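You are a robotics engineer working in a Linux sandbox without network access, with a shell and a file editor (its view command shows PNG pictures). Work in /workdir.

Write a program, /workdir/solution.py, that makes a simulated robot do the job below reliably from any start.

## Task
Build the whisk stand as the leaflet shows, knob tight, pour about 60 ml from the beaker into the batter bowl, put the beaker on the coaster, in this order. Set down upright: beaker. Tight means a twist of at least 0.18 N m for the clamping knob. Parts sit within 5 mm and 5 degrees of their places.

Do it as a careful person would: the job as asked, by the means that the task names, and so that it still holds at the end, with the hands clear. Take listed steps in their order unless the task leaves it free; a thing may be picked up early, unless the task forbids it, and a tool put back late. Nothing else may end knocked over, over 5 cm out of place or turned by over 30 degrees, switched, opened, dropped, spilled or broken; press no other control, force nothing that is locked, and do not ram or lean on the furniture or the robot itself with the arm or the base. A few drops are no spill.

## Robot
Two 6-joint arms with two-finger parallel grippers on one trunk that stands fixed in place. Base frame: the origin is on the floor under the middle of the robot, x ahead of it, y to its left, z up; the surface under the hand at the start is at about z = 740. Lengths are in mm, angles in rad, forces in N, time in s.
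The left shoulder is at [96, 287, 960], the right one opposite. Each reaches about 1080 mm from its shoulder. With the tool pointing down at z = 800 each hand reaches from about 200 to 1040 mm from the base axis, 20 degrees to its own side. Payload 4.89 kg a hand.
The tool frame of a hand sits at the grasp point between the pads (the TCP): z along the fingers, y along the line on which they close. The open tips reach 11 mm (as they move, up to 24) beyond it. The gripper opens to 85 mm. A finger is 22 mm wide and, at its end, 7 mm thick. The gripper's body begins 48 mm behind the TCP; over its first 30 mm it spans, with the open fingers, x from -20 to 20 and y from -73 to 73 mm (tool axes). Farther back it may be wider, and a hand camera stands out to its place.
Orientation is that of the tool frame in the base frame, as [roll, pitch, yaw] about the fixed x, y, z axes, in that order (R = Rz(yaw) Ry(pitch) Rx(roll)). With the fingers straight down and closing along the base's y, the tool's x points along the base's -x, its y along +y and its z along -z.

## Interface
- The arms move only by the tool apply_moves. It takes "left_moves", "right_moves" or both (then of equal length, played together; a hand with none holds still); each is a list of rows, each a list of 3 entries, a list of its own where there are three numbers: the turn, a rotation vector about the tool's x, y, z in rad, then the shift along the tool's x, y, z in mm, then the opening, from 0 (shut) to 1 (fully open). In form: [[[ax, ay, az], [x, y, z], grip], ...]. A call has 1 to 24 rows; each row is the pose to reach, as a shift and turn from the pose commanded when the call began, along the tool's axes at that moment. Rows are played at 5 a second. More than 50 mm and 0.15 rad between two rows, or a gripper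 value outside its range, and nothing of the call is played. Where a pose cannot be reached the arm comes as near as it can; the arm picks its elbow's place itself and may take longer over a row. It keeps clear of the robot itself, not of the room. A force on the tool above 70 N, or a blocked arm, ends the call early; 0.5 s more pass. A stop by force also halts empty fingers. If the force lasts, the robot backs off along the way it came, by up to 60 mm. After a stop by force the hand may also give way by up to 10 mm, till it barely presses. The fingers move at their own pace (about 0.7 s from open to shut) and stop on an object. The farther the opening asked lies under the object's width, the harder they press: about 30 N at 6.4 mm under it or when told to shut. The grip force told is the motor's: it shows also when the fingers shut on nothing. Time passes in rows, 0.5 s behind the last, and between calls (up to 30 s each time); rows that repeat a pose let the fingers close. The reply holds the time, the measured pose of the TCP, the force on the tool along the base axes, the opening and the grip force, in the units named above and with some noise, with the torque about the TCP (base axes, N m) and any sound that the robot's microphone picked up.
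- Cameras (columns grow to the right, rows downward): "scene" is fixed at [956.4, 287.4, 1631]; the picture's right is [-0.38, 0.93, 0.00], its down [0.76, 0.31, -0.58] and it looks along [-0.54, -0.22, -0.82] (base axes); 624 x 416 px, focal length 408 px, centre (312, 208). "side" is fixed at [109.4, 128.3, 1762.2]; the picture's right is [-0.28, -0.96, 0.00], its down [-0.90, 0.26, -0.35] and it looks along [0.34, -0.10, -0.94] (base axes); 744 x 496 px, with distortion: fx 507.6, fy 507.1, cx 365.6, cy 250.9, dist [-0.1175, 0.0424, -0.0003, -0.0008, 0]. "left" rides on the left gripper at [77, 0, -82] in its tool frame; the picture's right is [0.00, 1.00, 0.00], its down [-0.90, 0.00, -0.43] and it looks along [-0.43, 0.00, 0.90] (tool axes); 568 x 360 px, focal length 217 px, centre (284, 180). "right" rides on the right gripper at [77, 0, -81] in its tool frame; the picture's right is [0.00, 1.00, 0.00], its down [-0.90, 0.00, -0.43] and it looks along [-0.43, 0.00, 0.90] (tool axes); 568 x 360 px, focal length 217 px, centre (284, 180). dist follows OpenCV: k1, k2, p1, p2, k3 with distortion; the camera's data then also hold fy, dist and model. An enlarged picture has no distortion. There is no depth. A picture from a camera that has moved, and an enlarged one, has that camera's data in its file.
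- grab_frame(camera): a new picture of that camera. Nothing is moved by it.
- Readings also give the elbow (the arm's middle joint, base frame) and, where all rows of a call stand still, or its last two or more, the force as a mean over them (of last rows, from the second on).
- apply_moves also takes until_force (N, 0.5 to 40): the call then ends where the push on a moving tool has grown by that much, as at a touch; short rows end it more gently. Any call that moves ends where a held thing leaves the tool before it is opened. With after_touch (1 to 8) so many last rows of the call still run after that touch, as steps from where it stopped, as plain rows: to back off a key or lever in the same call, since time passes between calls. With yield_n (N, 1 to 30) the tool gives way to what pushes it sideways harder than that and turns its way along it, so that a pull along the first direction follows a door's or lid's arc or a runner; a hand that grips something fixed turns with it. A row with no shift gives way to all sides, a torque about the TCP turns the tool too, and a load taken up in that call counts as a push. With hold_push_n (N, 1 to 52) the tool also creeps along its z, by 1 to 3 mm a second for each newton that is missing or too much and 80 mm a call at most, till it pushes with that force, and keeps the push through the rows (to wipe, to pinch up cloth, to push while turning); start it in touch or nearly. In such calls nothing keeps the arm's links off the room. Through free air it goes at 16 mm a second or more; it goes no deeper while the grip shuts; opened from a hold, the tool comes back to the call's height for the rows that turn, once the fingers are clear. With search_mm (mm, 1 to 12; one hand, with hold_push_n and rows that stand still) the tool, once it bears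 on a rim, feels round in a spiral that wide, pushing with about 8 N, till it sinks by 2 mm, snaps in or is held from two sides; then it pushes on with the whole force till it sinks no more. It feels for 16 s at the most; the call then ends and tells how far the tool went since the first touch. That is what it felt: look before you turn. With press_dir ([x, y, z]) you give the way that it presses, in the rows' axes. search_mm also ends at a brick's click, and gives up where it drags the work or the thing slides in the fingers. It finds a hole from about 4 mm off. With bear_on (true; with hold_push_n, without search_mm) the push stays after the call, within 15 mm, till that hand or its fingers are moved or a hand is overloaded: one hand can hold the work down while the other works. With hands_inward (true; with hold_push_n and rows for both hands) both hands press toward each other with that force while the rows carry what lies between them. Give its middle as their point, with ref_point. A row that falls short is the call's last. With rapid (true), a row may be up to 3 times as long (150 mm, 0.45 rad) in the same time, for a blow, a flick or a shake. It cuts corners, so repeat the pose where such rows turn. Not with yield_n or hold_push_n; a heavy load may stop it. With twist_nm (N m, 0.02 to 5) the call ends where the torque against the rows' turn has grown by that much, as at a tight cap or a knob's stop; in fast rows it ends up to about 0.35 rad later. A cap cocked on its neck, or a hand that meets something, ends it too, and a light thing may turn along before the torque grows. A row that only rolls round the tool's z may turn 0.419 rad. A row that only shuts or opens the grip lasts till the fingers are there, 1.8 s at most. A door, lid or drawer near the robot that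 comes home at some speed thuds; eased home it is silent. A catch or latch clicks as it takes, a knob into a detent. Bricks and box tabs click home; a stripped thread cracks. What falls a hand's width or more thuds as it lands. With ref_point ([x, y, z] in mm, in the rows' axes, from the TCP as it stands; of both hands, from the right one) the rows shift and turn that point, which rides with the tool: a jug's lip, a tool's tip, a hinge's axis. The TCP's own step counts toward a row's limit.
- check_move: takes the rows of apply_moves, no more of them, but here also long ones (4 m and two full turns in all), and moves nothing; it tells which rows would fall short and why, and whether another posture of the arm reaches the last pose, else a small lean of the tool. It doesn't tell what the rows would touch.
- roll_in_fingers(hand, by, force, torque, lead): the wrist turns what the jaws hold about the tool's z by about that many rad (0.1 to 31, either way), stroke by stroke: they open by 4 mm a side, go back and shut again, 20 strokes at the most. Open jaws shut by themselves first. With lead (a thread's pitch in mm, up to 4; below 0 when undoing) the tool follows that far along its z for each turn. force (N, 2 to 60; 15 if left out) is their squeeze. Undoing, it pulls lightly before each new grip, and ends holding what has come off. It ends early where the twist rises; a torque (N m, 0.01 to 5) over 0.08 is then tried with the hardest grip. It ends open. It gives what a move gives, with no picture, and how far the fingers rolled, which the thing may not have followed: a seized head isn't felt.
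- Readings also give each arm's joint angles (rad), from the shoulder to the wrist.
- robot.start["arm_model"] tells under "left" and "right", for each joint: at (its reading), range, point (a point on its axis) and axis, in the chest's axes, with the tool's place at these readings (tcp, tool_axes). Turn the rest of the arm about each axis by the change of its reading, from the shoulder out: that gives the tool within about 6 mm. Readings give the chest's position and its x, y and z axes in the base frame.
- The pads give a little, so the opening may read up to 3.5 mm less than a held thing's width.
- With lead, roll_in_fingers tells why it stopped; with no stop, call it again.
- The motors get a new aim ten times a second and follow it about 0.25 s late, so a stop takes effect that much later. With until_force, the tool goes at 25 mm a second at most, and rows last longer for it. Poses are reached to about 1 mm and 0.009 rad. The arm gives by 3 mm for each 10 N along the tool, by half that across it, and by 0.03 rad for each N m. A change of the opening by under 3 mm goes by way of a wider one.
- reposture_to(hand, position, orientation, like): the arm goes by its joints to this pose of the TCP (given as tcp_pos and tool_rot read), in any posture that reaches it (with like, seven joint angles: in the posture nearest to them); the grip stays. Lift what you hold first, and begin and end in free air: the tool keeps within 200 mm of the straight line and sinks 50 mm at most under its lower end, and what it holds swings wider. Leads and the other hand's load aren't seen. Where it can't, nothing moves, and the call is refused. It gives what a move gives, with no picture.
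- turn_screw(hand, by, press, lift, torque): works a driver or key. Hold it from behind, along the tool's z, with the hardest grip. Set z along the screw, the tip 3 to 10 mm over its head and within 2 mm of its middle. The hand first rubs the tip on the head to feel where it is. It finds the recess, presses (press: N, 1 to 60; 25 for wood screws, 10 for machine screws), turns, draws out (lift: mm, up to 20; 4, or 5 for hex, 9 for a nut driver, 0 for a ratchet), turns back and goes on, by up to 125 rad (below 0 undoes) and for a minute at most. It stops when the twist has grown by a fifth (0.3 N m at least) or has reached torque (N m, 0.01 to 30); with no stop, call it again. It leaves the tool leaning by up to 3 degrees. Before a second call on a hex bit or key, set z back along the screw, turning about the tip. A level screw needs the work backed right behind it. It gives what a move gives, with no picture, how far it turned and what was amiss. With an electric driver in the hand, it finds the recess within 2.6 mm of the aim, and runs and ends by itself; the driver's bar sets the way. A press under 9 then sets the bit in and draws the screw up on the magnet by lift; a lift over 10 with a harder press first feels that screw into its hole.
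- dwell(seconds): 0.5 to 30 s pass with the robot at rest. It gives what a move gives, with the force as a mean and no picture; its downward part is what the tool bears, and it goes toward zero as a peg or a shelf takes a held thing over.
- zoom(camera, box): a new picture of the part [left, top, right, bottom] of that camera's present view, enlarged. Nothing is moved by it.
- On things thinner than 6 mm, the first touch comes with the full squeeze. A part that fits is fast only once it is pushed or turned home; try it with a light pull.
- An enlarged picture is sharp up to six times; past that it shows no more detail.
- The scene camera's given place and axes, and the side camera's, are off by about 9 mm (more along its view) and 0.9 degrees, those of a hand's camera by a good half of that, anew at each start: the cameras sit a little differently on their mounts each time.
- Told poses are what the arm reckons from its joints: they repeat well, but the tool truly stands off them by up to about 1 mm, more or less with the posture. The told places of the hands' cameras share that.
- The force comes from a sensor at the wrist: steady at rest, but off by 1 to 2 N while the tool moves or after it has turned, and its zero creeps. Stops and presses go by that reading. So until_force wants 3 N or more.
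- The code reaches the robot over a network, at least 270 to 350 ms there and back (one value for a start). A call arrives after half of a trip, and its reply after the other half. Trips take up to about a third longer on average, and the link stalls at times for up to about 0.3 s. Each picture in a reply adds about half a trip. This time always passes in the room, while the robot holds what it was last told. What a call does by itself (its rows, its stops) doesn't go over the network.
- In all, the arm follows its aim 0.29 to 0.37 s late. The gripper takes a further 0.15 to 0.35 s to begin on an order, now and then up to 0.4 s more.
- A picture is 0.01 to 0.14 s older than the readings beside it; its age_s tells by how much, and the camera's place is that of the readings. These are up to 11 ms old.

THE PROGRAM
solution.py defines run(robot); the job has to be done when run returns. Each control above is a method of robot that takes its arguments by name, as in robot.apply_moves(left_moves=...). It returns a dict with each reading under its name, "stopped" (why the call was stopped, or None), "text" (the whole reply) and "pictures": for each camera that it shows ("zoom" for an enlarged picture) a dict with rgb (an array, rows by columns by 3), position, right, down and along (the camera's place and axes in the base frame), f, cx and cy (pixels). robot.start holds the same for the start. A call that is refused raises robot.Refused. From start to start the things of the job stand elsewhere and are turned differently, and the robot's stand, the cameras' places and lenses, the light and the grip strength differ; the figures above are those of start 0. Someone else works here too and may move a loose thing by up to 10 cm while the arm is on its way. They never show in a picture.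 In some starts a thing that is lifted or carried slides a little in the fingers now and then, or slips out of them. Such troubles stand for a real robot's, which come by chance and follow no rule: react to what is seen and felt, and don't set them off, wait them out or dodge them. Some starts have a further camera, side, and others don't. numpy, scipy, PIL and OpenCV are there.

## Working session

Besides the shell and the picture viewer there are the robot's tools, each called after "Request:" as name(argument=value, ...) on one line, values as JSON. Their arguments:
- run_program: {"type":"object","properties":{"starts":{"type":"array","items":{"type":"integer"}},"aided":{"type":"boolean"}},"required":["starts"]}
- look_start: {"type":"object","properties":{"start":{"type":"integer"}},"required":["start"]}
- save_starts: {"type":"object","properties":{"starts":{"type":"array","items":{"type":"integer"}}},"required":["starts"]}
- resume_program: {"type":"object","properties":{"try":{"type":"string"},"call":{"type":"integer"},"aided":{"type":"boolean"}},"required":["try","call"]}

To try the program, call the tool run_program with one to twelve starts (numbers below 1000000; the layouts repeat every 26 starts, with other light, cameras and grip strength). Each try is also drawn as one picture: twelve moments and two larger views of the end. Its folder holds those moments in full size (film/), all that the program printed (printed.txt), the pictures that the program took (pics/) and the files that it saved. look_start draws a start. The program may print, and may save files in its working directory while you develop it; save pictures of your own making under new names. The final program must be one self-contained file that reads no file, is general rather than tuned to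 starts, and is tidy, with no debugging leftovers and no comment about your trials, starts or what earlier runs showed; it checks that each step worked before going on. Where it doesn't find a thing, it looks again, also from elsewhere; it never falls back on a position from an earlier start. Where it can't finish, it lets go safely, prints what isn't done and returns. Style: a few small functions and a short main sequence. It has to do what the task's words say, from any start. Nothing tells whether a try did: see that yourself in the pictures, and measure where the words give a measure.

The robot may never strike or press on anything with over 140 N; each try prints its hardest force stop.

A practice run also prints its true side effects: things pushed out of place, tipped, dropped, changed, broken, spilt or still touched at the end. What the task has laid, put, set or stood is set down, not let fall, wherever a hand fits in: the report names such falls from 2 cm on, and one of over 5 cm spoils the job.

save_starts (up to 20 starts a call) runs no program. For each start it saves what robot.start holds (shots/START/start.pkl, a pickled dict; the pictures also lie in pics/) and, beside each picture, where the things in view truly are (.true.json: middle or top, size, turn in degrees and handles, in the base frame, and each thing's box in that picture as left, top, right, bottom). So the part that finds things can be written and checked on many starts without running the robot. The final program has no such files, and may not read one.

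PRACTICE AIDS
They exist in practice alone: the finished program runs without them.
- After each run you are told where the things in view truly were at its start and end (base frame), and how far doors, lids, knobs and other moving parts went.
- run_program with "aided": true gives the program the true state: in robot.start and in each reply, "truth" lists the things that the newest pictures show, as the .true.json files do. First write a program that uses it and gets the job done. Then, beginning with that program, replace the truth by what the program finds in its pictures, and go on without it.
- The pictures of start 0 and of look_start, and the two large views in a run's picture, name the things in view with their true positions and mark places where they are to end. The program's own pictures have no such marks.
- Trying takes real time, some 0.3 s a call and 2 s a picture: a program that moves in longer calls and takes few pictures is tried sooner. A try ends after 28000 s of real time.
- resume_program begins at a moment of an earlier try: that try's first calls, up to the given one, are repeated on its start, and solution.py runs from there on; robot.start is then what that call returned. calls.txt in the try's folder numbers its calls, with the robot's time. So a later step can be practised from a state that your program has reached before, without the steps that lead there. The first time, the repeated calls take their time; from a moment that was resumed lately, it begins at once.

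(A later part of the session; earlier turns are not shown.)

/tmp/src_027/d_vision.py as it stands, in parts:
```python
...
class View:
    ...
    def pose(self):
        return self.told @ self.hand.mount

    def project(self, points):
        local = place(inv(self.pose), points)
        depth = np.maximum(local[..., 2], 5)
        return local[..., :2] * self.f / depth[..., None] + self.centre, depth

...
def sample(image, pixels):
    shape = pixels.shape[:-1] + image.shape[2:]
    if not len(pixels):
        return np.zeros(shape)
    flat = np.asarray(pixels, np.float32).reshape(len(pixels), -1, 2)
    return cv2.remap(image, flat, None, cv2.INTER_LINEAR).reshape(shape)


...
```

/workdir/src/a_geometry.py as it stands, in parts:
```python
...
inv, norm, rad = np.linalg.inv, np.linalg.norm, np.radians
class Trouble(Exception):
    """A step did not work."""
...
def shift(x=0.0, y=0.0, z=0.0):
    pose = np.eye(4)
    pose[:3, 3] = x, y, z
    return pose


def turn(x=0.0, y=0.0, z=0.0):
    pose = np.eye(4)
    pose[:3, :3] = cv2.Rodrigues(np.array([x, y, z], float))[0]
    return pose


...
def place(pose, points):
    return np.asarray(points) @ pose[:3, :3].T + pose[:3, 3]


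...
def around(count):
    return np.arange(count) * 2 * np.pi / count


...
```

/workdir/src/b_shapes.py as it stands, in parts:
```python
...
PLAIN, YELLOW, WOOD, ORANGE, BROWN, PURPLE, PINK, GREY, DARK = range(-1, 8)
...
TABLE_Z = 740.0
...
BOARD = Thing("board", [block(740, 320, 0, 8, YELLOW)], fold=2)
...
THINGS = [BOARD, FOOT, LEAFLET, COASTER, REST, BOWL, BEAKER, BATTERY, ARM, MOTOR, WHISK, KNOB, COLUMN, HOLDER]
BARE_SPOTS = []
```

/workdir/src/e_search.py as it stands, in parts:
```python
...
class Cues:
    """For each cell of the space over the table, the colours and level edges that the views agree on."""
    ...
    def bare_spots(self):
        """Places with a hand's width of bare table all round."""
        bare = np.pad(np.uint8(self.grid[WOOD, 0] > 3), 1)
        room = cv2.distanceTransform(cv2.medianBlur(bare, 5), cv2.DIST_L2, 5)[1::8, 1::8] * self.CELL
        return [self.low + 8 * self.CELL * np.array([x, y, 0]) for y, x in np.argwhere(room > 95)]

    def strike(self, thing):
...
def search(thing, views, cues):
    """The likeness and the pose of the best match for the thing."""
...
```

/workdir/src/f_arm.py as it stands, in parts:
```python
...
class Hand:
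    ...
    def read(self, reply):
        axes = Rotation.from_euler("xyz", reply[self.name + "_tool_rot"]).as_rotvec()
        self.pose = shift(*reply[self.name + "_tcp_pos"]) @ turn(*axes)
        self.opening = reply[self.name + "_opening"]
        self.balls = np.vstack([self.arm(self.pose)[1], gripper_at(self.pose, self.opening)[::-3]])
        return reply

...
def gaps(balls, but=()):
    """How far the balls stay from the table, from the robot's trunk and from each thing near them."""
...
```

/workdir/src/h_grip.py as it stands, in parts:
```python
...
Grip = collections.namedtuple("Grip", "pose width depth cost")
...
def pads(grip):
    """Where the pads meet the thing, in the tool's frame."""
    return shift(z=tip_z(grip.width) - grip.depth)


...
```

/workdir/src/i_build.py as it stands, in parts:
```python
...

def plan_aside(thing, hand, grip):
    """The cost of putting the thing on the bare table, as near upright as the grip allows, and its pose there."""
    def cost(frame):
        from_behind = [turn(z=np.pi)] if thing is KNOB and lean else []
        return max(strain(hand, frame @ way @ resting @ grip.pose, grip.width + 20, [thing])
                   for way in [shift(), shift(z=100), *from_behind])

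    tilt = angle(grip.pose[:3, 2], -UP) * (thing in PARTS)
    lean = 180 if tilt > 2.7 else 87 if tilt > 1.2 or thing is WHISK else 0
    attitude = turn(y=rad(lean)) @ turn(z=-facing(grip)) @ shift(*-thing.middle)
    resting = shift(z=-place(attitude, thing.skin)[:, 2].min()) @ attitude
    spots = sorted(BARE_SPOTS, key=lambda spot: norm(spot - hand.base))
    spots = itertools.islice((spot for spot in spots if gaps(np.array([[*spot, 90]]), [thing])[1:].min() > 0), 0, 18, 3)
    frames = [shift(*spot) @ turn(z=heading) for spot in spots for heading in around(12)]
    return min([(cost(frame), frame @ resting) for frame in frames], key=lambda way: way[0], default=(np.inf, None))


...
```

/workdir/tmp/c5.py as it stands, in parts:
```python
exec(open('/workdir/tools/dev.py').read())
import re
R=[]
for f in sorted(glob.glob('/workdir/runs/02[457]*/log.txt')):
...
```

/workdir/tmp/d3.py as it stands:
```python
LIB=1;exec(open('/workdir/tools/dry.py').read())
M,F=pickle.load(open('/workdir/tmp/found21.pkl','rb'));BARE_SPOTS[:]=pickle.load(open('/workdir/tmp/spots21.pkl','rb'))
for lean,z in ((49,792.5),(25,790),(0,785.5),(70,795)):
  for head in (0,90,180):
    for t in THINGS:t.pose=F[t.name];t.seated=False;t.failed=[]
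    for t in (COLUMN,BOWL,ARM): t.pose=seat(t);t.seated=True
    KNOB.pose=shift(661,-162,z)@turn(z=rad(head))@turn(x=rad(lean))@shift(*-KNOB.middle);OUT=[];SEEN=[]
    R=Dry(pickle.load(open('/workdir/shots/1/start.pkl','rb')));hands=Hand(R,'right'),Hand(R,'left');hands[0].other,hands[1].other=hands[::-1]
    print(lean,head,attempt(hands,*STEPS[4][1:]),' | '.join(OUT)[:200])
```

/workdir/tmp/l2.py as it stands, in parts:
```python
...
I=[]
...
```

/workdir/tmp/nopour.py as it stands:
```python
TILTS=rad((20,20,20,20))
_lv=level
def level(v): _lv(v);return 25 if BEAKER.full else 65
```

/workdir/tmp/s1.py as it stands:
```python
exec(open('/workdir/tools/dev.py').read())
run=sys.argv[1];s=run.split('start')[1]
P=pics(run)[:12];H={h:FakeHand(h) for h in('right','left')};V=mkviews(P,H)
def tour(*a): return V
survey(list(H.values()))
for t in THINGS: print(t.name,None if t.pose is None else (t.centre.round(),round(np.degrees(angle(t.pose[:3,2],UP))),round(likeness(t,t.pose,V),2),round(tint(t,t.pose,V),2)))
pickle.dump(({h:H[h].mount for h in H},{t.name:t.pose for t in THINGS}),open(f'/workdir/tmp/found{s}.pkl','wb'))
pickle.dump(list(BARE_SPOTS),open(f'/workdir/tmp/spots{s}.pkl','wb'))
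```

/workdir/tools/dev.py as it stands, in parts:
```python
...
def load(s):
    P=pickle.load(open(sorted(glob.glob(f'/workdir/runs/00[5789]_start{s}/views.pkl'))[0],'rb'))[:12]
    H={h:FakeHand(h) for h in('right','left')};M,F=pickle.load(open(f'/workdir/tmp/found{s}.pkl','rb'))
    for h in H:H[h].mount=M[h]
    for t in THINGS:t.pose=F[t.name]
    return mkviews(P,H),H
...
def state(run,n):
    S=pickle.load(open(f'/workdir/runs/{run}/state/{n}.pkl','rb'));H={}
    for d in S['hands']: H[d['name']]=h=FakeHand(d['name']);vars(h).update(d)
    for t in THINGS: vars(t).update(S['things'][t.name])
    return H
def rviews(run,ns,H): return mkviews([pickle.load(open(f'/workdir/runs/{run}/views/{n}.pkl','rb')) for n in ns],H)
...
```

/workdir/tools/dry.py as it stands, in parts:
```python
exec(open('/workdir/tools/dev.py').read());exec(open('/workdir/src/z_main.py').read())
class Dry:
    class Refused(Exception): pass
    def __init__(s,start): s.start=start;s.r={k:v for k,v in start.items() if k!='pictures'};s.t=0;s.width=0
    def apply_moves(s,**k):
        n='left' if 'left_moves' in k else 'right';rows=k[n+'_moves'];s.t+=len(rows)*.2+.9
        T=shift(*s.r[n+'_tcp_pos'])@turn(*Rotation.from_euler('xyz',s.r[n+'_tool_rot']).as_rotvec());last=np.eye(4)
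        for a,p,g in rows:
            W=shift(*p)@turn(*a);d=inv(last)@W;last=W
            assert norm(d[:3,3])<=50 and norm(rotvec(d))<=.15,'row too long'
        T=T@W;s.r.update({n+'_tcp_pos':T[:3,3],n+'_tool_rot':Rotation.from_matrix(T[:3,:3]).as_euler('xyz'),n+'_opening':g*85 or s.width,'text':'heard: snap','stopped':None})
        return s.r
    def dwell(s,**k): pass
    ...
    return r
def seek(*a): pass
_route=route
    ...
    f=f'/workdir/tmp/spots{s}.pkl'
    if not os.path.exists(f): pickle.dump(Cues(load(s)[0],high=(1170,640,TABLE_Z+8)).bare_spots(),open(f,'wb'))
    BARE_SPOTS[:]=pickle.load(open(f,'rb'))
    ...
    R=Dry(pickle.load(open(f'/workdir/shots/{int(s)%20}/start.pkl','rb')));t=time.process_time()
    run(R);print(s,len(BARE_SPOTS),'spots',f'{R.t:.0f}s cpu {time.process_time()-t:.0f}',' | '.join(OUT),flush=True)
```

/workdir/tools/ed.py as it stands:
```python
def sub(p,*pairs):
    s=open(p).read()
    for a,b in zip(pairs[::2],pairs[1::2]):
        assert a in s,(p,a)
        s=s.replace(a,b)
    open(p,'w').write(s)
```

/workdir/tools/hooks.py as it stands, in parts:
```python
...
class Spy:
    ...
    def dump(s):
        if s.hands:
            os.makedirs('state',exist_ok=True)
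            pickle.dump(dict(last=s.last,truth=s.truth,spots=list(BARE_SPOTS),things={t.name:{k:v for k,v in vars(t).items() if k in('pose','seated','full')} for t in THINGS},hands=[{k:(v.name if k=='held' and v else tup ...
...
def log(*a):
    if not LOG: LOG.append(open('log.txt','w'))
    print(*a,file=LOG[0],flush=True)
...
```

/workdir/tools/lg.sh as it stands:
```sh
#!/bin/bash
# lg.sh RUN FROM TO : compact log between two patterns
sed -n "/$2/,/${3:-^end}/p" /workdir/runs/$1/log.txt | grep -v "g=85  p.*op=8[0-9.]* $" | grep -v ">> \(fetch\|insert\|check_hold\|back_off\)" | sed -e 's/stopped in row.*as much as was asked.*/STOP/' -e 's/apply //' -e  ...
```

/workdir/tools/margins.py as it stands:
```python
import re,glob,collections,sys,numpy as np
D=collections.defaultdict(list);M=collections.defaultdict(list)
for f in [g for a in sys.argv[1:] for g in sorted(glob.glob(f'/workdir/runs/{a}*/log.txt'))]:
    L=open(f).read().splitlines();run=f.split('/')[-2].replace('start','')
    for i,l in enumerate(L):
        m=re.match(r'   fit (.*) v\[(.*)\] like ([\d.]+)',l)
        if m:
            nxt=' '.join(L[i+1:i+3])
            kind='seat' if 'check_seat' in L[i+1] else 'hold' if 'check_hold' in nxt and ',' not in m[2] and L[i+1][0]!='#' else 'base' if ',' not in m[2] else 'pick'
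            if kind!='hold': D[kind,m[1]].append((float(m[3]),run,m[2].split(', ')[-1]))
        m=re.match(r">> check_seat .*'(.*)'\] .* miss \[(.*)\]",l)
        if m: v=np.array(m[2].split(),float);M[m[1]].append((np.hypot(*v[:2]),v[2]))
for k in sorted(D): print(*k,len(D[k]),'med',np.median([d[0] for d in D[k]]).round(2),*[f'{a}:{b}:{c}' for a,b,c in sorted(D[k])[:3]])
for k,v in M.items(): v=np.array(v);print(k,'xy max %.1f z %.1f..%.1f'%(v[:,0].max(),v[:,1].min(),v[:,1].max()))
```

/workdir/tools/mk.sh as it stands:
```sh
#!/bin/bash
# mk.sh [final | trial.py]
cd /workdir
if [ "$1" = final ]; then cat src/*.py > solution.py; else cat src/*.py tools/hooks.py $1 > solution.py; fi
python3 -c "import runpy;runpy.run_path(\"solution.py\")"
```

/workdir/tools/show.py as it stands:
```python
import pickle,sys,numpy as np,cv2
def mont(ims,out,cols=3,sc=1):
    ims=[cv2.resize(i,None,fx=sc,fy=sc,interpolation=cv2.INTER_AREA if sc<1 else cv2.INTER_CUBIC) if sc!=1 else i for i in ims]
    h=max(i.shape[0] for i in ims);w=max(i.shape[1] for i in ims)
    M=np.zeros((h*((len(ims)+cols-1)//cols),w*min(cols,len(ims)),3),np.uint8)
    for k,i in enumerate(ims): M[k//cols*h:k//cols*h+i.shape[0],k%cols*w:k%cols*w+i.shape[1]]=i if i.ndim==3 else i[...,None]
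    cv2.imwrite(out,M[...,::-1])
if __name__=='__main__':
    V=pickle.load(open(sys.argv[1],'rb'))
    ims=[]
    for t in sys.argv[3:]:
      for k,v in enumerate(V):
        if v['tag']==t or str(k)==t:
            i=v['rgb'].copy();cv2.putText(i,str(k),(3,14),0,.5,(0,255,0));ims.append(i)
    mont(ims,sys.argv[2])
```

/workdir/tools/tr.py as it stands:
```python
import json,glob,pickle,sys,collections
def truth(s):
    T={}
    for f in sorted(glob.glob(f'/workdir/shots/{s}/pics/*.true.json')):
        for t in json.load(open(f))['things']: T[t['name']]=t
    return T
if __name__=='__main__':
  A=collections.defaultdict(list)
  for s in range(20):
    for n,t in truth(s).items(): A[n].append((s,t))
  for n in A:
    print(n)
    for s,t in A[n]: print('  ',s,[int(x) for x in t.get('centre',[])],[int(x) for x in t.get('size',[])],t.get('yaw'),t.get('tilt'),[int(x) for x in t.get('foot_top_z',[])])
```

View /workdir/tmp/a.png

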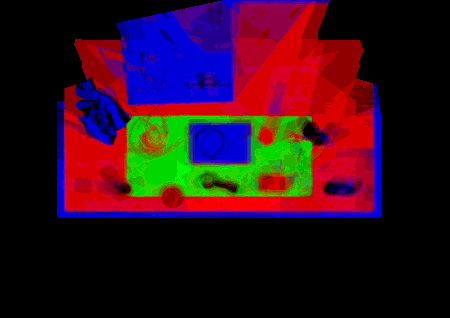

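```bash
cd /workdir && python3 - <<'E'
exec(open('tools/ed.py').read())
sub('src/e_search.py','''        """Places with a hand's width of bare table all round."""
        bare = np.pad(np.uint8(self.grid[WOOD, 0] > 3), 1)
        room = cv2.distanceTransform(cv2.medianBlur(bare, 5), cv2.DIST_L2, 5)[1::8, 1::8] * self.CELL
        return [self.low + 8 * self.CELL * np.array([x, y, 0]) for y, x in np.argwhere(room > 95)]
''','''        """Places on the bare table or board, each with the room that it has all round."""
        for colour, height in ((WOOD, 0), (YELLOW, 2)):
            bare = np.pad(np.uint8(self.grid[colour, height] > 3), 1)
            room = cv2.distanceTransform(cv2.medianBlur(bare, 5), cv2.DIST_L2, 5)[1::6, 1::6] * self.CELL
            for y, x in np.argwhere(room > 50):
                yield self.low + self.CELL * np.array([6 * x, 6 * y, height]), min(room[y, x], 100)
''')
sub('src/i_build.py','''    spots = sorted(BARE_SPOTS, key=lambda spot: norm(spot - hand.base))
    spots = itertools.islice((spot for spot in spots if gaps(np.array([[*spot, 90]]), [thing])[1:].min() > 0), 0, 18, 3)
    frames = [shift(*spot) @ turn(z=heading) for spot in spots for heading in around(12)]
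''','''    frames = [shift(*spot) @ turn(z=heading) for spot in free_spots(hand, thing) for heading in around(12)]
''','''def plan_aside(''','''def free_spots(hand, thing):
    """A few bare places for the thing, near and roomy ones first."""
    spots = []
    for spot, room in sorted(BARE_SPOTS, key=lambda bare: norm(bare[0] - hand.base) - 5 * bare[1]):
        if len(spots) < 6 and room > thing.radius and all(norm(spot - other) > 55 for other in spots):
            spots += [spot] * int(gaps(np.array([[*spot, 90]]), [thing, BOARD])[1:].min() > 0)
    return spots


def plan_aside(''','on the bare table, as near','on a bare place, as near')
sub('src/i_build.py','''        if len(spots) < 6 and room > thing.radius and all(norm(spot - other) > 55 for other in spots):
            spots += [spot] * int(gaps(np.array([[*spot, 90]]), [thing, BOARD])[1:].min() > 0)
''','''        wanted = len(spots) < 6 and room > thing.radius and all(norm(spot - other) > 55 for other in spots)
        if wanted and gaps(np.array([[*spot, 90]]), [thing, BOARD])[1:].min() > 0:
            spots.append(spot)
''')
sub('tools/dry.py',"pickle.dump(Cues(load(s)[0],high=(1170,640,TABLE_Z+8)).bare_spots(),","pickle.dump(list(Cues(load(s)[0],high=(1170,640,TABLE_Z+16)).bare_spots()),","def seek(*a): pass","def seek(h,n,r):\n    if any(t.pose is None for t in n): raise Trouble('lost')","' | '.join(OUT)","'|'.join(k for k,_ in itertools.groupby(re.sub(r' cpu\\d+','',o) for o in OUT))","class Dry:","import re\nclass Dry:")
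sub('tools/dryall.sh','7 9 >','7 9 20 21 22 >','18 19 >','18 19 23 24 25 >')
E
rm tmp/spots*.pkl; (for s in 20 21 22; do python3 tmp/s1.py 028_start$s; done > tmp/o1.txt &  for s in 23 24 25; do python3 tmp/s1.py 028_start$s; done > tmp/o2.txt; wait); cat tmp/o1.txt tmp/o2.txt | sed 's/np.float[0-9]*//g;s/array//' | grep -E "None|\(0\.[0-4][0-9]?\), "; python3 tmp/d3.py | uniq | cut -c1-150; bash tools/dryall.sh | sed 's/ spots//;s/bowl:. t10 1.1+0.4|//' | cut -c1-260
```

```text
whisk holder (([ 510., -277.,  814.]), 0, (0.39), 1)
whisk (([ 837., -328.,  765.]), 91, (0.47), 1)
whisk holder (([ 849., -166.,  815.]), 0, (0.33), 1)
whisk holder (([549., -67., 814.]), 0, (0.35), 1)
whisk (([ 495., -342.,  766.]), 90, (0.46), 1)
whisk holder (([ 600., -167.,  814.]), 0, (0.29), 1)
whisk holder (([ 501., -181.,  815.]), 0, (0.4), 1)
whisk holder (([ 498., -266.,  814.]), 0, (0.36), 1)
49 0 True knob:r t0 4.5+0.6 | knob:r t0 4.5+0.6
49 90 True NO knob | knob:r t40 1.9+0.9 | knob:r t40 1.9+0.9 | knob:r t0 1.1+0.7 | knob:r t0 1.1+0.7
49 180 True knob:r t0 4.3+0.6 | knob:r t0 4.3+0.6
25 0 True knob:r t0 3.6+0.6 | knob:r t0 3.6+0.6
25 90 True knob:r t0 3.6+0.6 | knob:r t0 3.6+0.6
25 180 True knob:r t0 3.6+0.6 | knob:r t0 3.6+0.6
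0 0 True knob:r t0 3.5+0.6 | knob:r t0 3.5+0.6
0 90 True knob:r t0 3.5+0.6 | knob:r t0 3.5+0.6
0 180 True knob:r t0 3.5+0.6 | knob:r t0 3.5+0.6
70 0 True NO knob | knob:r t55 1.9+1.3 | knob:r t55 1.9+1.3 | knob:r t0 1.1+0.7 | knob:r t0 1.1+0.7
70 90 True NO knob | knob:r t40 2.5+0.9 | knob:r t40 2.5+0.9 | knob:r t0 1.1+0.7 | knob:r t0 1.1+0.7
70 180 True knob:r t0 5.6+0.6 | knob:r t0 5.6+0.6
0 426 355s cpu 23 colu:l t0 0.9+0.4|hold:r t0 1.6+0.5|knob:l t0 1.1+0.6|whis:l t75 3.8+1.6|moto:l t45 1.3+0.7|batt:r t25 1.1+0.6|beak:r t52 1.6+2.4 [ 30. -60.  65.]
1 496 382s cpu 23 colu:l t0 1.0+0.4|hold:l t0 2.9+0.5|knob:l t0 1.4+0.6|NO whisk|whis:r t90 4.6+0.5|whis:r t45 1.6+0.9|moto:r t45 1.3+0.7|batt:r t25 1.5+0.6|beak:l t52 1.6+2.4 [ 30.  40. -65.]
2 359 380s cpu 21 colu:l t0 1.3+0.4|hold:l t0 1.9+0.5|whis:r t75 1.4+0.5|knob:l t0 1.4+0.6|whis:r t30 1.7+0.7|moto:r t45 1.4+0.7|batt:r t25 1.3+0.6|beak:l t52 1.7+2.7 [  0.  60. -55.]
3 379 373s cpu 23 colu:r t0 0.9+0.4|hold:l t0 1.7+0.5|knob:r t0 2.2+0.6|whis:r t0 1.0+0.6|moto:r t45 1.3+0.7|batt:r t25 1.4+0.6|beak:l t52 1.6+2.5 [ 15. -60.  55.]
4 381 381s cpu 24 colu:r t0 0.9+0.4|hold:r t0 1.8+0.6|knob:l t0 1.1+0.6|whis:r t75 1.4+2.0|moto:l t45 1.4+0.7|batt:r t25 1.1+0.6|beak:l t52 1.5+3.2 [ 45. -40.  65.]
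6 360 368s cpu 25 colu:r t45 2.1+0.8|hold:l t0 2.4+0.5|knob:r t0 2.0+0.6|whis:l t0 1.1+0.6|moto:r t45 1.7+0.7|batt:r t25 2.2+0.6|beak:l t52 1.5+2.6 [ 30.  40. -65.]
7 396 378s cpu 21 colu:r t0 0.9+0.4|hold:r t20 3.0+0.4|knob:l t0 1.2+0.6|whis:r t45 1.6+1.0|moto:r t45 1.7+0.7|batt:r t0 1.1+0.4|beak:l t52 1.5+2.5 [ 30.  40. -65.]
9 363 405s cpu 28 NO column|batt:r t0 1.1+0.5|colu:r t75 4.7+4.6|whis:l t90 5.8+0.7|hold:r t0 1.7+0.5|knob:l t0 1.1+0.6|whis:l t75 2.2+1.6|moto:r t45 1.6+0.7|batt:r t0 1.0+0.4|beak:r t52 1.5+2.4 [ 30. -60.  65.]
20 400 339s cpu 17 colu:r t45 3.0+0.7|hold:l t0 2.3+0.5|knob:r t0 4.3+0.6|whis:r t75 1.7+1.7|moto:r t45 1.5+0.7|batt:r t0 1.1+0.4|beak:r t52 1.9+2.8 [ 15.  60. -55.]
21 197 357s cpu 19 colu:r t0 0.9+0.5|hold:r t0 1.6+0.6|knob:r t0 1.1+0.7|whis:r t45 1.8+1.0|moto:r t60 1.4+0.9|batt:r t25 1.2+0.6|beak:l t52 1.5+2.3 [  0. -40.  65.]
22 429 354s cpu 22 colu:l t0 1.0+0.4|hold:r t0 1.6+0.5|knob:l t0 1.1+0.6|whis:r t30 2.6+0.7|moto:r t45 1.3+0.7|batt:l t25 1.4+0.6|beak:l t52 1.5+2.5 [ 30.  40. -65.]
10 399 360s cpu 24 colu:l t0 0.9+0.4|hold:l t20 3.2+0.6|knob:l t0 1.3+0.6|whis:r t60 1.3+1.2|moto:r t45 1.4+0.7|batt:l t0 1.4+0.4|beak:r t52 1.7+2.3 [-15. -40.  65.]
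11 446 337s cpu 19 colu:l t0 1.0+0.4|hold:r t0 2.0+0.5|knob:r t0 2.4+0.6|whis:r t45 1.6+1.1|moto:l t45 1.6+0.7|batt:l t25 1.3+0.6|beak:l t52 1.7+2.6 [ 30.  40. -65.]
12 354 353s cpu 22 colu:l t0 0.9+0.4|hold:r t0 2.5+0.5|knob:l t0 1.1+0.6|whis:r t60 1.5+1.4|moto:r t45 1.3+0.7|batt:r t0 1.1+0.4|beak:r t52 1.6+2.3 [ 30. -60.  65.]
13 437 394s cpu 23 colu:r t45 2.1+0.7|whis:l t75 1.3+0.5|hold:l t0 2.4+0.5|knob:r t0 2.6+0.6|whis:l t60 1.6+1.4|moto:r t45 1.3+0.7|batt:l t25 1.3+0.6|beak:l t52 1.6+3.1 [  0. -40.  55.]
16 414 396s cpu 30 whis:r t45 1.4+0.7|colu:r t0 1.0+0.4|hold:r t0 1.7+0.5|knob:l t0 1.1+0.6|whis:r t30 1.7+0.7|moto:r t75 1.3+1.1|batt:r t0 1.1+0.5|beak:l t52 1.5+2.5 [ 30.  40. -65.]
17 425 391s cpu 23 whis:l t75 2.5+0.5|colu:l t0 1.0+0.4|hold:r t0 1.9+0.5|knob:l t0 1.1+0.6|whis:l t45 1.5+0.9|moto:r t45 1.3+0.7|batt:r t0 1.1+0.4|beak:r t52 1.4+2.3 [ 15. -60.  65.]
18 380 334s cpu 26 colu:r t0 1.0+0.4|hold:l t0 1.7+0.5|knob:l t0 1.2+0.6|whis:r t60 1.5+1.3|moto:r t45 1.4+0.7|batt:r t25 1.1+0.6|beak:r t52 1.5+2.3 [ 15. -60.  65.]
19 378 355s cpu 22 colu:r t60 1.7+1.2|hold:l t0 2.0+0.5|knob:r t0 2.3+0.6|whis:r t30 2.1+0.7|moto:r t45 1.7+0.8|batt:r t0 1.1+0.4|beak:l t52 1.5+2.6 [ 30.  40. -65.]
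23 434 345s cpu 19 colu:r t0 1.3+0.4|hold:l t0 1.7+0.5|knob:l t0 1.2+0.6|whis:r t30 1.8+0.7|moto:l t45 1.4+0.7|batt:r t0 1.0+0.4|beak:r t52 1.5+2.4 [ 30. -60.  65.]
24 446 351s cpu 17 colu:r t0 1.9+0.4|hold:r t0 1.7+0.5|knob:r t0 2.4+0.6|whis:r t30 1.7+0.7|moto:r t45 1.5+0.7|batt:r t0 1.0+0.4|beak:l t52 1.7+2.5 [ 30.  40. -65.]
25 440 347s cpu 19 colu:r t0 1.1+0.4|hold:l t0 1.8+0.5|knob:r t0 4.7+0.6|whis:r t30 1.8+0.7|moto:r t45 1.7+0.7|batt:r t25 1.6+0.6|beak:l t52 1.6+2.6 [ 30.  40. -65.]
```

```bash
cd /workdir && tools/mk.sh tmp/nopour.py
```

```text
(no output)
```

Request:
run_program(starts=[21,32,39,40,45,61,27,28], aided=true)

```text
start 21: the program ran to its end; ended at 956 s after 290 calls; force stops 0; side effects: none; picture: runs/029_start21/film.png
truly, at the start (base frame, mm): whisk stand foot middle [811.0, 18.0, 774.0], turned -90.0 degrees; steel column middle [683.0, -293.0, 823.0], turned 19.0 degrees; batter bowl middle [831.0, 275.0, 786.0], turned -90.0 degrees; holder arm middle [655.0, 19.0, 758.0], turned -105.0 degrees; geared whisk middle [836.0, -328.0, 766.0], turned 180.0 degrees; clamping knob middle [659.0, -151.0, 797.0], turned 156.0 degrees; blender motor middle [639.0, -454.0, 765.0], turned -6.0 degrees; battery pack middle [869.0, -335.0, 770.0], turned 99.0 degrees; beaker middle [640.0, 387.0, 791.0], turned -70.0 degrees; coaster middle [609.0, 207.0, 752.0], turned -38.0 degrees; column rest middle [661.0, -190.0, 766.0], turned -90.0 degrees; whisk holder middle [846.0, -165.0, 813.0], turned -90.0 degrees
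truly, at the end (base frame, mm): whisk stand foot middle [811.0, 18.0, 774.0], turned -90.0 degrees; steel column middle [811.0, -69.0, 839.0], turned 0.0 degrees; batter bowl middle [811.0, 55.0, 802.0], turned -60.0 degrees; holder arm middle [812.0, -8.0, 892.0], turned -91.0 degrees; geared whisk middle [811.0, 39.0, 858.0], turned -42.0 degrees; clamping knob middle [811.0, -67.0, 916.0], turned -62.0 degrees; blender motor middle [811.0, 42.0, 980.0], turned 151.0 degrees; battery pack middle [811.0, 43.0, 1045.0], turned 107.0 degrees; beaker middle [631.0, 209.0, 799.0], turned -100.0 degrees; coaster middle [630.0, 208.0, 753.0], turned -36.0 degrees
Trouble: the battery slipped out.
About 60 ml are poured.
Done.

start 32: the program ran to its end; ended at 840 s after 250 calls; force stops 0; side effects: none; picture: runs/029_start32/film.png
truly, at the start (base frame, mm): whisk stand foot middle [510.0, -55.0, 774.0], turned -92.0 degrees; steel column middle [523.0, -518.0, 753.0], turned 77.0 degrees; batter bowl middle [537.0, 202.0, 786.0], turned -92.0 degrees; holder arm middle [353.0, -45.0, 758.0], turned -59.0 degrees; geared whisk middle [492.0, -231.0, 832.0], turned -106.0 degrees; clamping knob middle [365.0, -277.0, 796.0], turned 119.0 degrees; blender motor middle [383.0, -492.0, 765.0], turned -177.0 degrees; battery pack middle [272.0, -331.0, 761.0], turned -111.0 degrees; beaker middle [361.0, 227.0, 791.0], turned 76.0 degrees; coaster middle [337.0, 119.0, 752.0], turned -153.0 degrees; whisk holder middle [540.0, -238.0, 813.0], turned -92.0 degrees; column rest middle [355.0, -258.0, 766.0], turned -92.0 degrees; whisk stand leaflet middle [774.0, 96.0, 873.0], turned -84.0 degrees; yellow backdrop board middle [470.0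, -51.0, 744.0], turned -92.0 degrees
truly, at the end (base frame, mm): whisk stand foot middle [510.0, -55.0, 774.0], turned -92.0 degrees; steel column middle [507.0, -141.0, 839.0], turned 89.0 degrees; batter bowl middle [512.0, -18.0, 802.0], turned -122.0 degrees; holder arm middle [508.0, -80.0, 892.0], turned -92.0 degrees; geared whisk middle [509.0, -33.0, 857.0], turned 136.0 degrees; clamping knob middle [507.0, -140.0, 916.0], turned -6.0 degrees; blender motor middle [508.0, -30.0, 979.0], turned -60.0 degrees; battery pack middle [508.0, -29.0, 1045.0], turned 145.0 degrees; beaker middle [335.0, 119.0, 799.0], turned 46.0 degrees; coaster middle [338.0, 119.0, 752.0], turned -153.0 degrees
About 60 ml are poured.
Done.

start 39: the program ran to its end; ended at 1178 s after 373 calls; force stops 0; side effects: none; picture: runs/029_start39/film.png
truly, at the start (base frame, mm): whisk stand foot middle [490.0, 33.0, 774.0], turned 75.0 degrees; steel column middle [485.0, -448.0, 753.0], turned -179.0 degrees; batter bowl middle [482.0, 259.0, 786.0], turned -91.0 degrees; holder arm middle [311.0, 18.0, 758.0], turned -91.0 degrees; geared whisk middle [254.0, -47.0, 776.0], turned 93.0 degrees; clamping knob middle [300.0, -235.0, 796.0], turned -91.0 degrees; blender motor middle [558.0, -344.0, 804.0], turned 124.0 degrees; battery pack middle [374.0, -341.0, 769.0], turned -152.0 degrees; beaker middle [306.0, 330.0, 791.0], turned 87.0 degrees; coaster middle [301.0, 177.0, 752.0], turned 3.0 degrees; whisk holder middle [487.0, -181.0, 813.0], turned -91.0 degrees; yellow backdrop board middle [416.0, 6.0, 744.0], turned -91.0 degrees; whisk stand leaflet middle [717.0, 191.0, 873.0], turned -91.0 degrees; tea towel middle [586.0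, 497.0, 762.0], its own corners [[703.0, 516.0, 741.0], [576.0, 570.0, 741.0], [518.0, 429.0, 741.0], [545.0, 386.0, 741.0]], 22% lying open; column rest middle [301.0, -202.0, 766.0], turned -91.0 degrees
truly, at the end (base frame, mm): whisk stand foot middle [491.0, 33.0, 774.0], turned 75.0 degrees; steel column middle [513.0, 117.0, 839.0], turned -15.0 degrees; batter bowl middle [481.0, -3.0, 802.0], turned -133.0 degrees; holder arm middle [497.0, 58.0, 892.0], turned 75.0 degrees; geared whisk middle [485.0, 13.0, 857.0], turned 60.0 degrees; clamping knob middle [513.0, 115.0, 916.0], turned -15.0 degrees; blender motor middle [484.0, 11.0, 979.0], turned -132.0 degrees; battery pack middle [484.0, 10.0, 1045.0], turned -132.0 degrees; beaker middle [300.0, 176.0, 799.0], turned 49.0 degrees; coaster middle [302.0, 177.0, 752.0], turned 3.0 degrees; tea towel middle [586.0, 497.0, 762.0], its own corners [[703.0, 516.0, 741.0], [576.0, 570.0, 741.0], [518.0, 429.0, 741.0], [545.0, 386.0, 741.0]], 22% lying open
Trouble: the knob slid in the fingers.
Trouble: the whisk slipped out.
About 60 ml are poured.
Trouble: the beaker slid in the fingers.
Trouble: the beaker slid in the fingers.
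Done.

start 40: the program ran to its end; ended at 938 s after 287 calls; force stops 0; side effects: none; picture: runs/029_start40/film.png
truly, at the start (base frame, mm): whisk stand foot middle [511.0, 117.0, 775.0], turned -90.0 degrees; steel column middle [408.0, -336.0, 753.0], turned -91.0 degrees; batter bowl middle [531.0, 375.0, 787.0], turned -90.0 degrees; holder arm middle [329.0, 75.0, 758.0], turned -115.0 degrees; geared whisk middle [534.0, -104.0, 771.0], turned -133.0 degrees; clamping knob middle [376.0, -110.0, 797.0], turned -5.0 degrees; blender motor middle [447.0, -176.0, 804.0], turned -59.0 degrees; battery pack middle [647.0, -201.0, 766.0], turned 167.0 degrees; beaker middle [357.0, 448.0, 792.0], turned 150.0 degrees; coaster middle [338.0, 248.0, 753.0], turned 132.0 degrees; whisk holder middle [546.0, -65.0, 813.0], turned -90.0 degrees; column rest middle [361.0, -90.0, 766.0], turned -90.0 degrees; yellow backdrop board middle [471.0, 120.0, 745.0], turned -90.0 degrees; tea towel middle [635.0, 597.0, 761.0], its own corners [[753.0, 616.0, 741.0], [626.0, 670.0, 741.0], [568.0, 529.0, 741.0], [595.0, 486.0, 740.0]], 22% lying open; whisk stand leaflet middle [776.0, 250.0, 873.0], turned -82.0 degrees
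truly, at the end (base frame, mm): whisk stand foot middle [511.0, 118.0, 774.0], turned -90.0 degrees; steel column middle [511.0, 32.0, 839.0], turned 0.0 degrees; batter bowl middle [513.0, 154.0, 802.0], turned -122.0 degrees; holder arm middle [511.0, 92.0, 892.0], turned -91.0 degrees; geared whisk middle [511.0, 140.0, 857.0], turned -6.0 degrees; clamping knob middle [511.0, 33.0, 916.0], turned 123.0 degrees; blender motor middle [511.0, 142.0, 980.0], turned -120.0 degrees; battery pack middle [511.0, 143.0, 1045.0], turned 176.0 degrees; beaker middle [338.0, 246.0, 799.0], turned 126.0 degrees; coaster middle [338.0, 248.0, 752.0], turned 132.0 degrees; tea towel middle [635.0, 597.0, 761.0], its own corners [[753.0, 616.0, 741.0], [626.0, 670.0, 741.0], [568.0, 530.0, 741.0], [595.0, 486.0, 740.0]], 22% lying open
Trouble: the battery slipped out.
About 60 ml are poured.
Done.

start 45: the program ran to its end; ended at 921 s after 280 calls; force stops 0; side effects: none; picture: runs/029_start45/film.png
truly, at the start (base frame, mm): whisk stand foot middle [517.0, -96.0, 774.0], turned -93.0 degrees; steel column middle [725.0, -244.0, 753.0], turned -85.0 degrees; batter bowl middle [549.0, 161.0, 786.0], turned -93.0 degrees; holder arm middle [367.0, -113.0, 758.0], turned -68.0 degrees; geared whisk middle [610.0, -366.0, 766.0], turned -127.0 degrees; clamping knob middle [374.0, -336.0, 796.0], turned 8.0 degrees; blender motor middle [424.0, -537.0, 764.0], turned 176.0 degrees; battery pack middle [594.0, -422.0, 769.0], turned 37.0 degrees; beaker middle [405.0, 244.0, 791.0], turned -94.0 degrees; coaster middle [367.0, 125.0, 752.0], turned -118.0 degrees; whisk holder middle [544.0, -280.0, 813.0], turned -93.0 degrees; whisk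 stand leaflet middle [779.0, 88.0, 873.0], turned -87.0 degrees; yellow backdrop board middle [478.0, -91.0, 744.0], turned -93.0 degrees; column rest middle [358.0, -296.0, 766.0], turned -93.0 degrees
truly, at the end (base frame, mm): whisk stand foot middle [518.0, -96.0, 774.0], turned -93.0 degrees; steel column middle [514.0, -182.0, 839.0], turned 177.0 degrees; batter bowl middle [521.0, -58.0, 802.0], turned -34.0 degrees; holder arm middle [517.0, -121.0, 892.0], turned -94.0 degrees; geared whisk middle [520.0, -75.0, 857.0], turned -99.0 degrees; clamping knob middle [514.0, -181.0, 916.0], turned 56.0 degrees; blender motor middle [520.0, -72.0, 979.0], turned 106.0 degrees; battery pack middle [520.0, -71.0, 1045.0], turned -170.0 degrees; beaker middle [364.0, 125.0, 799.0], turned -123.0 degrees; coaster middle [367.0, 125.0, 752.0], turned -118.0 degrees
Trouble: the bowl is not where it was.
About 60 ml are poured.
Done.

start 61: the program ran to its end; ended at 901 s after 285 calls; force stops 0; side effects: none; picture: runs/029_start61/film.png
truly, at the start (base frame, mm): whisk stand foot middle [565.0, 57.0, 774.0], turned -88.0 degrees; steel column middle [799.0, -53.0, 753.0], turned -92.0 degrees; batter bowl middle [578.0, 315.0, 786.0], turned -88.0 degrees; holder arm middle [416.0, 67.0, 758.0], turned -92.0 degrees; geared whisk middle [479.0, -52.0, 771.0], turned -155.0 degrees; clamping knob middle [422.0, -188.0, 797.0], turned -88.0 degrees; blender motor middle [433.0, -395.0, 765.0], turned 21.0 degrees; battery pack middle [804.0, -96.0, 761.0], turned -177.0 degrees; beaker middle [442.0, 327.0, 791.0], turned 86.0 degrees; coaster middle [420.0, 230.0, 752.0], turned -88.0 degrees; whisk holder middle [605.0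, -125.0, 813.0], turned -88.0 degrees; column rest middle [421.0, -155.0, 766.0], turned -88.0 degrees
truly, at the end (base frame, mm): whisk stand foot middle [565.0, 57.0, 774.0], turned -88.0 degrees; steel column middle [568.0, -30.0, 839.0], turned -178.0 degrees; batter bowl middle [564.0, 95.0, 802.0], turned -148.0 degrees; holder arm middle [566.0, 31.0, 892.0], turned -89.0 degrees; geared whisk middle [565.0, 78.0, 857.0], turned 27.0 degrees; clamping knob middle [568.0, -28.0, 916.0], turned -62.0 degrees; blender motor middle [565.0, 80.0, 980.0], turned 39.0 degrees; battery pack middle [564.0, 81.0, 1045.0], turned 125.0 degrees; beaker middle [419.0, 232.0, 799.0], turned 86.0 degrees; coaster middle [420.0, 230.0, 752.0], turned -88.0 degrees
About 60 ml are poured.
Done.

start 27: the program ran to its end; ended at 970 s after 295 calls; force stops 0; side effects: none; picture: runs/029_start27/film.png
truly, at the start (base frame, mm): whisk stand foot middle [533.0, -29.0, 774.0], turned -86.0 degrees; steel column middle [391.0, -118.0, 823.0], turned -115.0 degrees; batter bowl middle [548.0, 210.0, 786.0], turned -128.0 degrees; holder arm middle [305.0, -81.0, 757.0], turned 106.0 degrees; geared whisk middle [613.0, -222.0, 768.0], turned 24.0 degrees; clamping knob middle [375.0, -242.0, 797.0], turned -122.0 degrees; blender motor middle [563.0, -379.0, 804.0], turned -55.0 degrees; battery pack middle [385.0, -372.0, 770.0], turned 28.0 degrees; beaker middle [318.0, 271.0, 791.0], turned -137.0 degrees; coaster middle [323.0, 134.0, 752.0], turned 46.0 degrees; whisk holder middle [546.0, -215.0, 813.0], turned -90.0 degrees; tea towel middle [635.0, 447.0, 761.0], its own corners [[753.0, 466.0, 741.0], [626.0, 520.0, 741.0],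 [568.0, 380.0, 741.0], [595.0, 336.0, 740.0]], 22% lying open; yellow backdrop board middle [471.0, -30.0, 744.0], turned -90.0 degrees; column rest middle [361.0, -240.0, 766.0], turned -90.0 degrees; whisk stand leaflet middle [785.0, 151.0, 873.0], turned -93.0 degrees
truly, at the end (base frame, mm): whisk stand foot middle [533.0, -28.0, 774.0], turned -86.0 degrees; steel column middle [539.0, -115.0, 839.0], turned -176.0 degrees; batter bowl middle [531.0, 9.0, 802.0], turned -124.0 degrees; holder arm middle [535.0, -54.0, 892.0], turned -87.0 degrees; geared whisk middle [533.0, -6.0, 857.0], turned 159.0 degrees; clamping knob middle [538.0, -113.0, 916.0], turned -172.0 degrees; blender motor middle [532.0, -4.0, 980.0], turned -144.0 degrees; battery pack middle [532.0, -3.0, 1045.0], turned 2.0 degrees; beaker middle [323.0, 133.0, 799.0], turned -174.0 degrees; coaster middle [323.0, 134.0, 753.0], turned 46.0 degrees
Trouble: the whisk slipped out.
About 60 ml are poured.
Done.

start 28: the program ran to its end; ended at 1076 s after 340 calls; force stops 0; side effects: none; picture: runs/029_start28/film.png
truly, at the start (base frame, mm): whisk stand foot middle [463.0, 57.0, 774.0], turned -89.0 degrees; steel column middle [405.0, -302.0, 823.0], turned 23.0 degrees; batter bowl middle [476.0, 314.0, 786.0], turned -89.0 degrees; holder arm middle [293.0, 8.0, 758.0], turned -84.0 degrees; geared whisk middle [303.0, -171.0, 815.0], turned 25.0 degrees; clamping knob middle [318.0, -187.0, 797.0], turned -89.0 degrees; blender motor middle [430.0, -230.0, 804.0], turned -137.0 degrees; battery pack middle [584.0, -114.0, 770.0], turned 17.0 degrees; beaker middle [350.0, 307.0, 791.0], turned 81.0 degrees; coaster middle [298.0, 209.0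, 752.0], turned -90.0 degrees; whisk holder middle [502.0, -125.0, 813.0], turned -89.0 degrees; yellow backdrop board middle [423.0, 58.0, 744.0], turned -89.0 degrees; column rest middle [318.0, -155.0, 766.0], turned -89.0 degrees; tea towel middle [585.0, 547.0, 761.0], its own corners [[703.0, 566.0, 741.0], [576.0, 620.0, 741.0], [518.0, 479.0, 741.0], [545.0, 437.0, 740.0]], 22% lying open
truly, at the end (base frame, mm): whisk stand foot middle [463.0, 57.0, 774.0], turned -89.0 degrees; steel column middle [465.0, -30.0, 839.0], turned 91.0 degrees; batter bowl middle [462.0, 94.0, 802.0], turned -118.0 degrees; holder arm middle [463.0, 31.0, 892.0], turned -88.0 degrees; geared whisk middle [462.0, 77.0, 857.0], turned -47.0 degrees; clamping knob middle [465.0, -29.0, 916.0], turned 1.0 degrees; blender motor middle [462.0, 79.0, 979.0], turned 133.0 degrees; battery pack middle [462.0, 81.0, 1045.0], turned -49.0 degrees; beaker middle [298.0, 209.0, 799.0], turned 49.0 degrees; coaster middle [298.0, 209.0, 752.0], turned -90.0 degrees; tea towel middle [585.0, 547.0, 761.0], its own corners [[703.0, 566.0, 741.0], [576.0, 620.0, 741.0], [518.0, 479.0, 741.0], [544.0, 436.0, 740.0]], 22% lying open
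Trouble: the column slipped out.
Trouble: the battery slipped out.
About 60 ml are poured.
Done.
```

```bash
cd /workdir && python3 tools/margins.py 029 | awk '{print substr($0,1,95)}' | grep -E " 0\.[0-3][0-9]?:|xy max"; cat > tools/errs.py <<'E'
import re,glob,sys,numpy as np
for f in [g for a in sys.argv[1:] for g in sorted(glob.glob(f'/workdir/runs/{a}*/log.txt'))]:
    run=f.split('/')[-2].replace('start','');n=0
    for l in open(f):
        m=re.search(r' v\[(.*?)\]',l)
        if m: n=m[1]
        m=re.match(r">> check_hold .* cpu [\d.]+ (.*) hold .* err \[(.*)\] tilt ([\d.]+)/(\d+)",l)
        if m:
            e=np.array(m[2].split(),float)
            if np.linalg.norm(e)>3.5 or abs(float(m[3])-int(m[4]))>2.2: print(run,n,m[1],e,m[3],m[4])
        if 'search_mm' in l: print(run,l[:5],'SEARCH',l.split('op=')[1][:130].strip())
E
python3 tools/errs.py 029
```

```text
base foot 16 med 0.61 0.39:029_40:67 0.49:029_61:60 0.55:029_28:79
pick bowl 20 med 0.75 0.03:029_45:63 0.61:029_45:61 0.69:029_61:80
pick knob 18 med 0.52 0.34:029_27:103 0.41:029_28:161 0.43:029_45:146
column xy max 2.6 z -2.9..0.5
bowl xy max 1.8 z -0.3..1.1
holder arm xy max 1.6 z 0.5..3.1
knob xy max 2.8 z -0.2..3.5
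whisk xy max 2.4 z -2.4..1.2
motor xy max 2.8 z -1.1..0.7
battery xy max 1.9 z 0.0..0.7
beaker xy max 2.2 z 0.3..2.8
029_32 #48 1 SEARCH 20.1 the right tool went since the first touch: [-0.7, -0.6, -12.3] | stopped in row 2 (right hand): it sank and bears again, or i
029_39 341 beaker [-0.6   3.59  1.17] 1.1 1
029_39 360 beaker [ 0.09 -1.67  1.75] 4.1 0
029_39 363 beaker [-0.41 -1.52  1.57] 0.0 4
029_40 274 beaker [-0.24 -0.27  1.67] 0.3 4
029_40 277 beaker [ 0.05 -0.5   1.6 ] 0.1 4
029_45 #48 1 SEARCH 19.9 the right tool went since the first touch: [-0.4, -1.3, -36.1] | stopped in row 2 (right hand): it sank and bears again, or i
029_61 #65 1 SEARCH 20.1 the right tool went since the first touch: [-0.1, -2.7, -35.9] | stopped in row 2 (right hand): it sank and bears again, or i
```

```bash
cd /workdir && tools/lg.sh 029_start39 ">> flatten" "^end" 150 | grep -E "fit beaker v\[[0-9]*\]|!!|put_aside" | sed 's/ at \[[^]]*\]//' | tail -22; tools/lg.sh 029_start39 "mount .'holder" "mount .'knob" 150 | grep -B4 -m1 "!!"| sed 's/ at \[[^]]*\]//'
```

```text
 fit beaker v[313] like 0.38 moved [-0.13 -0.16 0.23 0.02 -0.08 -0.02] err [ 0.3 -1.36 1.21] tilt 0.1/0
 fit beaker v[313] like 0.46 moved [ 0.71 -0.19 -0.97 0.12 -3.1 -0.15] err [ 0.53 -1.73 1.36] tilt 3.1/0
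 fit beaker v[316] like 0.25 moved [ 0.11 0.07 -0. -0.01 0.05 0.01] err [ 0.39 0. -0.38] tilt 0.0/5
 fit beaker v[316] like 0.37 moved [-2.14 -0. 0.11 -0.06 3.94 0.08] err [0.51 0.08 1.29] tilt 3.9/5
 fit beaker v[320] like 0.35 moved [ 0.15 0.12 0.03 -0.01 0.02 0.01] err [0.43 0.49 1.48] tilt 0.3/2
 fit beaker v[320] like 0.36 moved [ 0.41 0.11 -0.07 -0.02 -0.07 0.03] err [0.29 0.34 1.33] tilt 0.3/2
 fit beaker v[323] like 0.14 moved [ 0.08 -0.09 0.1 0.01 0.04 -0.01] err [-0.89 -4.1 -3.52] tilt 0.1/7
 fit beaker v[323] like 0.44 moved [-7.18 -0.75 2.08 0.18 6.06 0.28] err [ 0.32 -0.46 1.24] tilt 5.9/7
!! mount the beaker slid in the fingers
>> put_aside ['beaker'] cpu 0.5 
 fit beaker v[341] like 0.14 moved [-0.08 0.01 -0.06 0. 0. -0. ] err [ 1.06 3.13 30.95] tilt 0.0/1
 fit beaker v[341] like 0.52 moved [23.78 -1.33 17.79 0.43 -0.77 -0.56] err [-0.6 3.59 1.17] tilt 1.1/1
!! fetch the beaker slid in the fingers
!! mount the beaker slid in the fingers
 fit beaker v[356] like 0.38 moved [-0.08 -0.04 0.14 0. -0.06 -0. ] err [-0.13 1.69 0.91] tilt 0.1/0
 fit beaker v[356] like 0.47 moved [ 1.46 -0.29 -2.09 0.01 -4.21 -0.01] err [-0.19 2.94 1.18] tilt 4.2/0
 fit beaker v[360] like 0.34 moved [-0.09 -0.25 0.05 0.03 -0.04 -0.03] err [ 0.17 -0.85 1.54] tilt 0.1/0
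 fit beaker v[360] like 0.44 moved [ 1.22 -0.4 -1.78 0.08 -4.07 -0.1 ] err [ 0.09 -1.67 1.75] tilt 4.1/0
 fit beaker v[363] like 0.45 moved [-0.15 -0.13 0. 0.02 -0.04 -0.02] err [-0.41 -1.52 1.57] tilt 0.0/4
 fit beaker v[363] like 0.45 moved [-0.35 -0.12 0.27 0.09 0.3 -0.1 ] err [-0.32 -1.33 1.56] tilt 0.3/4
#154 426s r n=2 g=0 {8} p=[302.3, -236.0, 848.7] F=[-0.5, -0.1, -0.4] op=28.9 
#155 430s r n=19 g=0 {4} p=[302.3, -236.1, 819.6] F=[0.1, 0.1, 1.0] op=28.9 STOP
#156 432s r n=2 g=51 p=[302.3, -236.1, 819.6] F=[-0.1, -0.1, 0.7] op=50.7 
#157 433s r n=4 g=51 p=[301.9, -236.1, 874.9] F=[0.3, -0.2, -0.1] op=50.7 
!! fetch the knob slid in the fingers
```

```bash
cd /workdir && cat > tmp/b1.py <<'E'
exec(open('/workdir/tools/dev.py').read())
import re
D=[]
for f in sorted(glob.glob('/workdir/runs/02[79]*/log.txt')):
    run=f.split('/')[-2];L=open(f).read().splitlines();k=0
    for i,l in enumerate(L):
        m=re.match(r'   fit beaker v\[(\d+)\] .* tilt ([\d.]+)/(\d+)',l)
        if m and 'check_hold' in L[i+2] and float(m[2])<1 and int(m[3])<=1 and k<4 and run!='029_start39' or m and run=='029_start39' and m[1] in('313','356') and 'check_hold' in L[i+2]:
            n=int(m[1]);H=state(run,n-1);v=rviews(run,[n],H)[0];k+=1
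            D.append((run,n,v,v.hand.pose@v.hand.hold,v.hand.pose@pads(Grip(*v.hand.pinch))))
for t in THINGS:t.pose=None
if __name__=='__main__':
  print(len(D));I=[]
  rs=np.arange(17,31,.5)
  for zs in (np.arange(-4,10,.5),np.arange(78,92,.5)):
    for arc in (np.linspace(-.9,.9,12),np.r_[np.linspace(1.2,1.9,6),-np.linspace(1.2,1.9,6)],np.pi+np.linspace(-.9,.9,12)):
        R,Z,A=np.meshgrid(rs,zs,arc);S=0
        for run,n,v,p,_ in D:
            e=place(inv(p),v.pose[:3,3]);a=A+np.arctan2(e[1],e[0])
            g=np.log(v.rgb+30);g=np.sqrt((cv2.Sobel(g,-1,1,0)**2+cv2.Sobel(g,-1,0,1)**2).sum(2));g=g/(g+.5)
            S=S+sample(g,v.project(place(p,np.stack([R*np.cos(a),R*np.sin(a),Z],-1)))[0]).mean(2)/len(D)
        I.append(S)
  R,Z,A=np.meshgrid(rs,np.linspace(2,83,28),[-1,1]);S=0
  for run,n,v,p,_ in D:
    e=place(inv(p),v.pose[:3,3]);a=A*np.arccos((R+.04*(e[2]-Z))/norm(e[:2]))+np.arctan2(e[1],e[0])
    g=np.log(v.rgb+30);g=np.sqrt((cv2.Sobel(g,-1,1,0)**2+cv2.Sobel(g,-1,0,1)**2).sum(2));g=g/(g+.5)
    S=S+sample(g,v.project(place(p,np.stack([R*np.cos(a),R*np.sin(a),Z],-1)))[0]).mean(2)/len(D)
  I.append(S)
  for k in (2,6,10,14,20,26): print('limb z',Z[k,0,0],'r',rs[S[k].argmax()],S[k][8:24].round(2))
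  mont([cv2.applyColorMap(cv2.resize(np.uint8(S/.8*255),None,fx=8,fy=8,interpolation=0),cv2.COLORMAP_JET)[...,::-1] for S in I],'tmp/a.png',7)
E
python3 tmp/b1.py
```

```text
50
limb z 8.0 r 24.0 [0.29 0.33 0.37 0.39 0.44 0.49 0.51 0.48 0.43 0.36 0.31 0.3  0.29 0.26 0.27 0.28]
limb z 20.0 r 24.5 [0.27 0.3  0.32 0.35 0.41 0.45 0.49 0.52 0.52 0.47 0.39 0.32 0.3  0.29 0.28 0.29]
limb z 32.0 r 25.0 [0.25 0.29 0.31 0.33 0.38 0.42 0.47 0.52 0.54 0.54 0.5  0.42 0.37 0.36 0.35 0.35]
limb z 44.0 r 26.5 [0.27 0.3  0.37 0.47 0.53 0.51 0.5  0.53 0.57 0.6  0.66 0.7  0.69 0.67 0.65 0.64]
limb z 62.0 r 27.0 [0.3  0.29 0.32 0.34 0.41 0.5  0.55 0.54 0.54 0.58 0.63 0.7  0.74 0.62 0.46 0.36]
limb z 80.0 r 27.5 [0.29 0.34 0.38 0.43 0.46 0.51 0.54 0.63 0.62 0.61 0.58 0.66 0.75 0.76 0.71 0.66]
```

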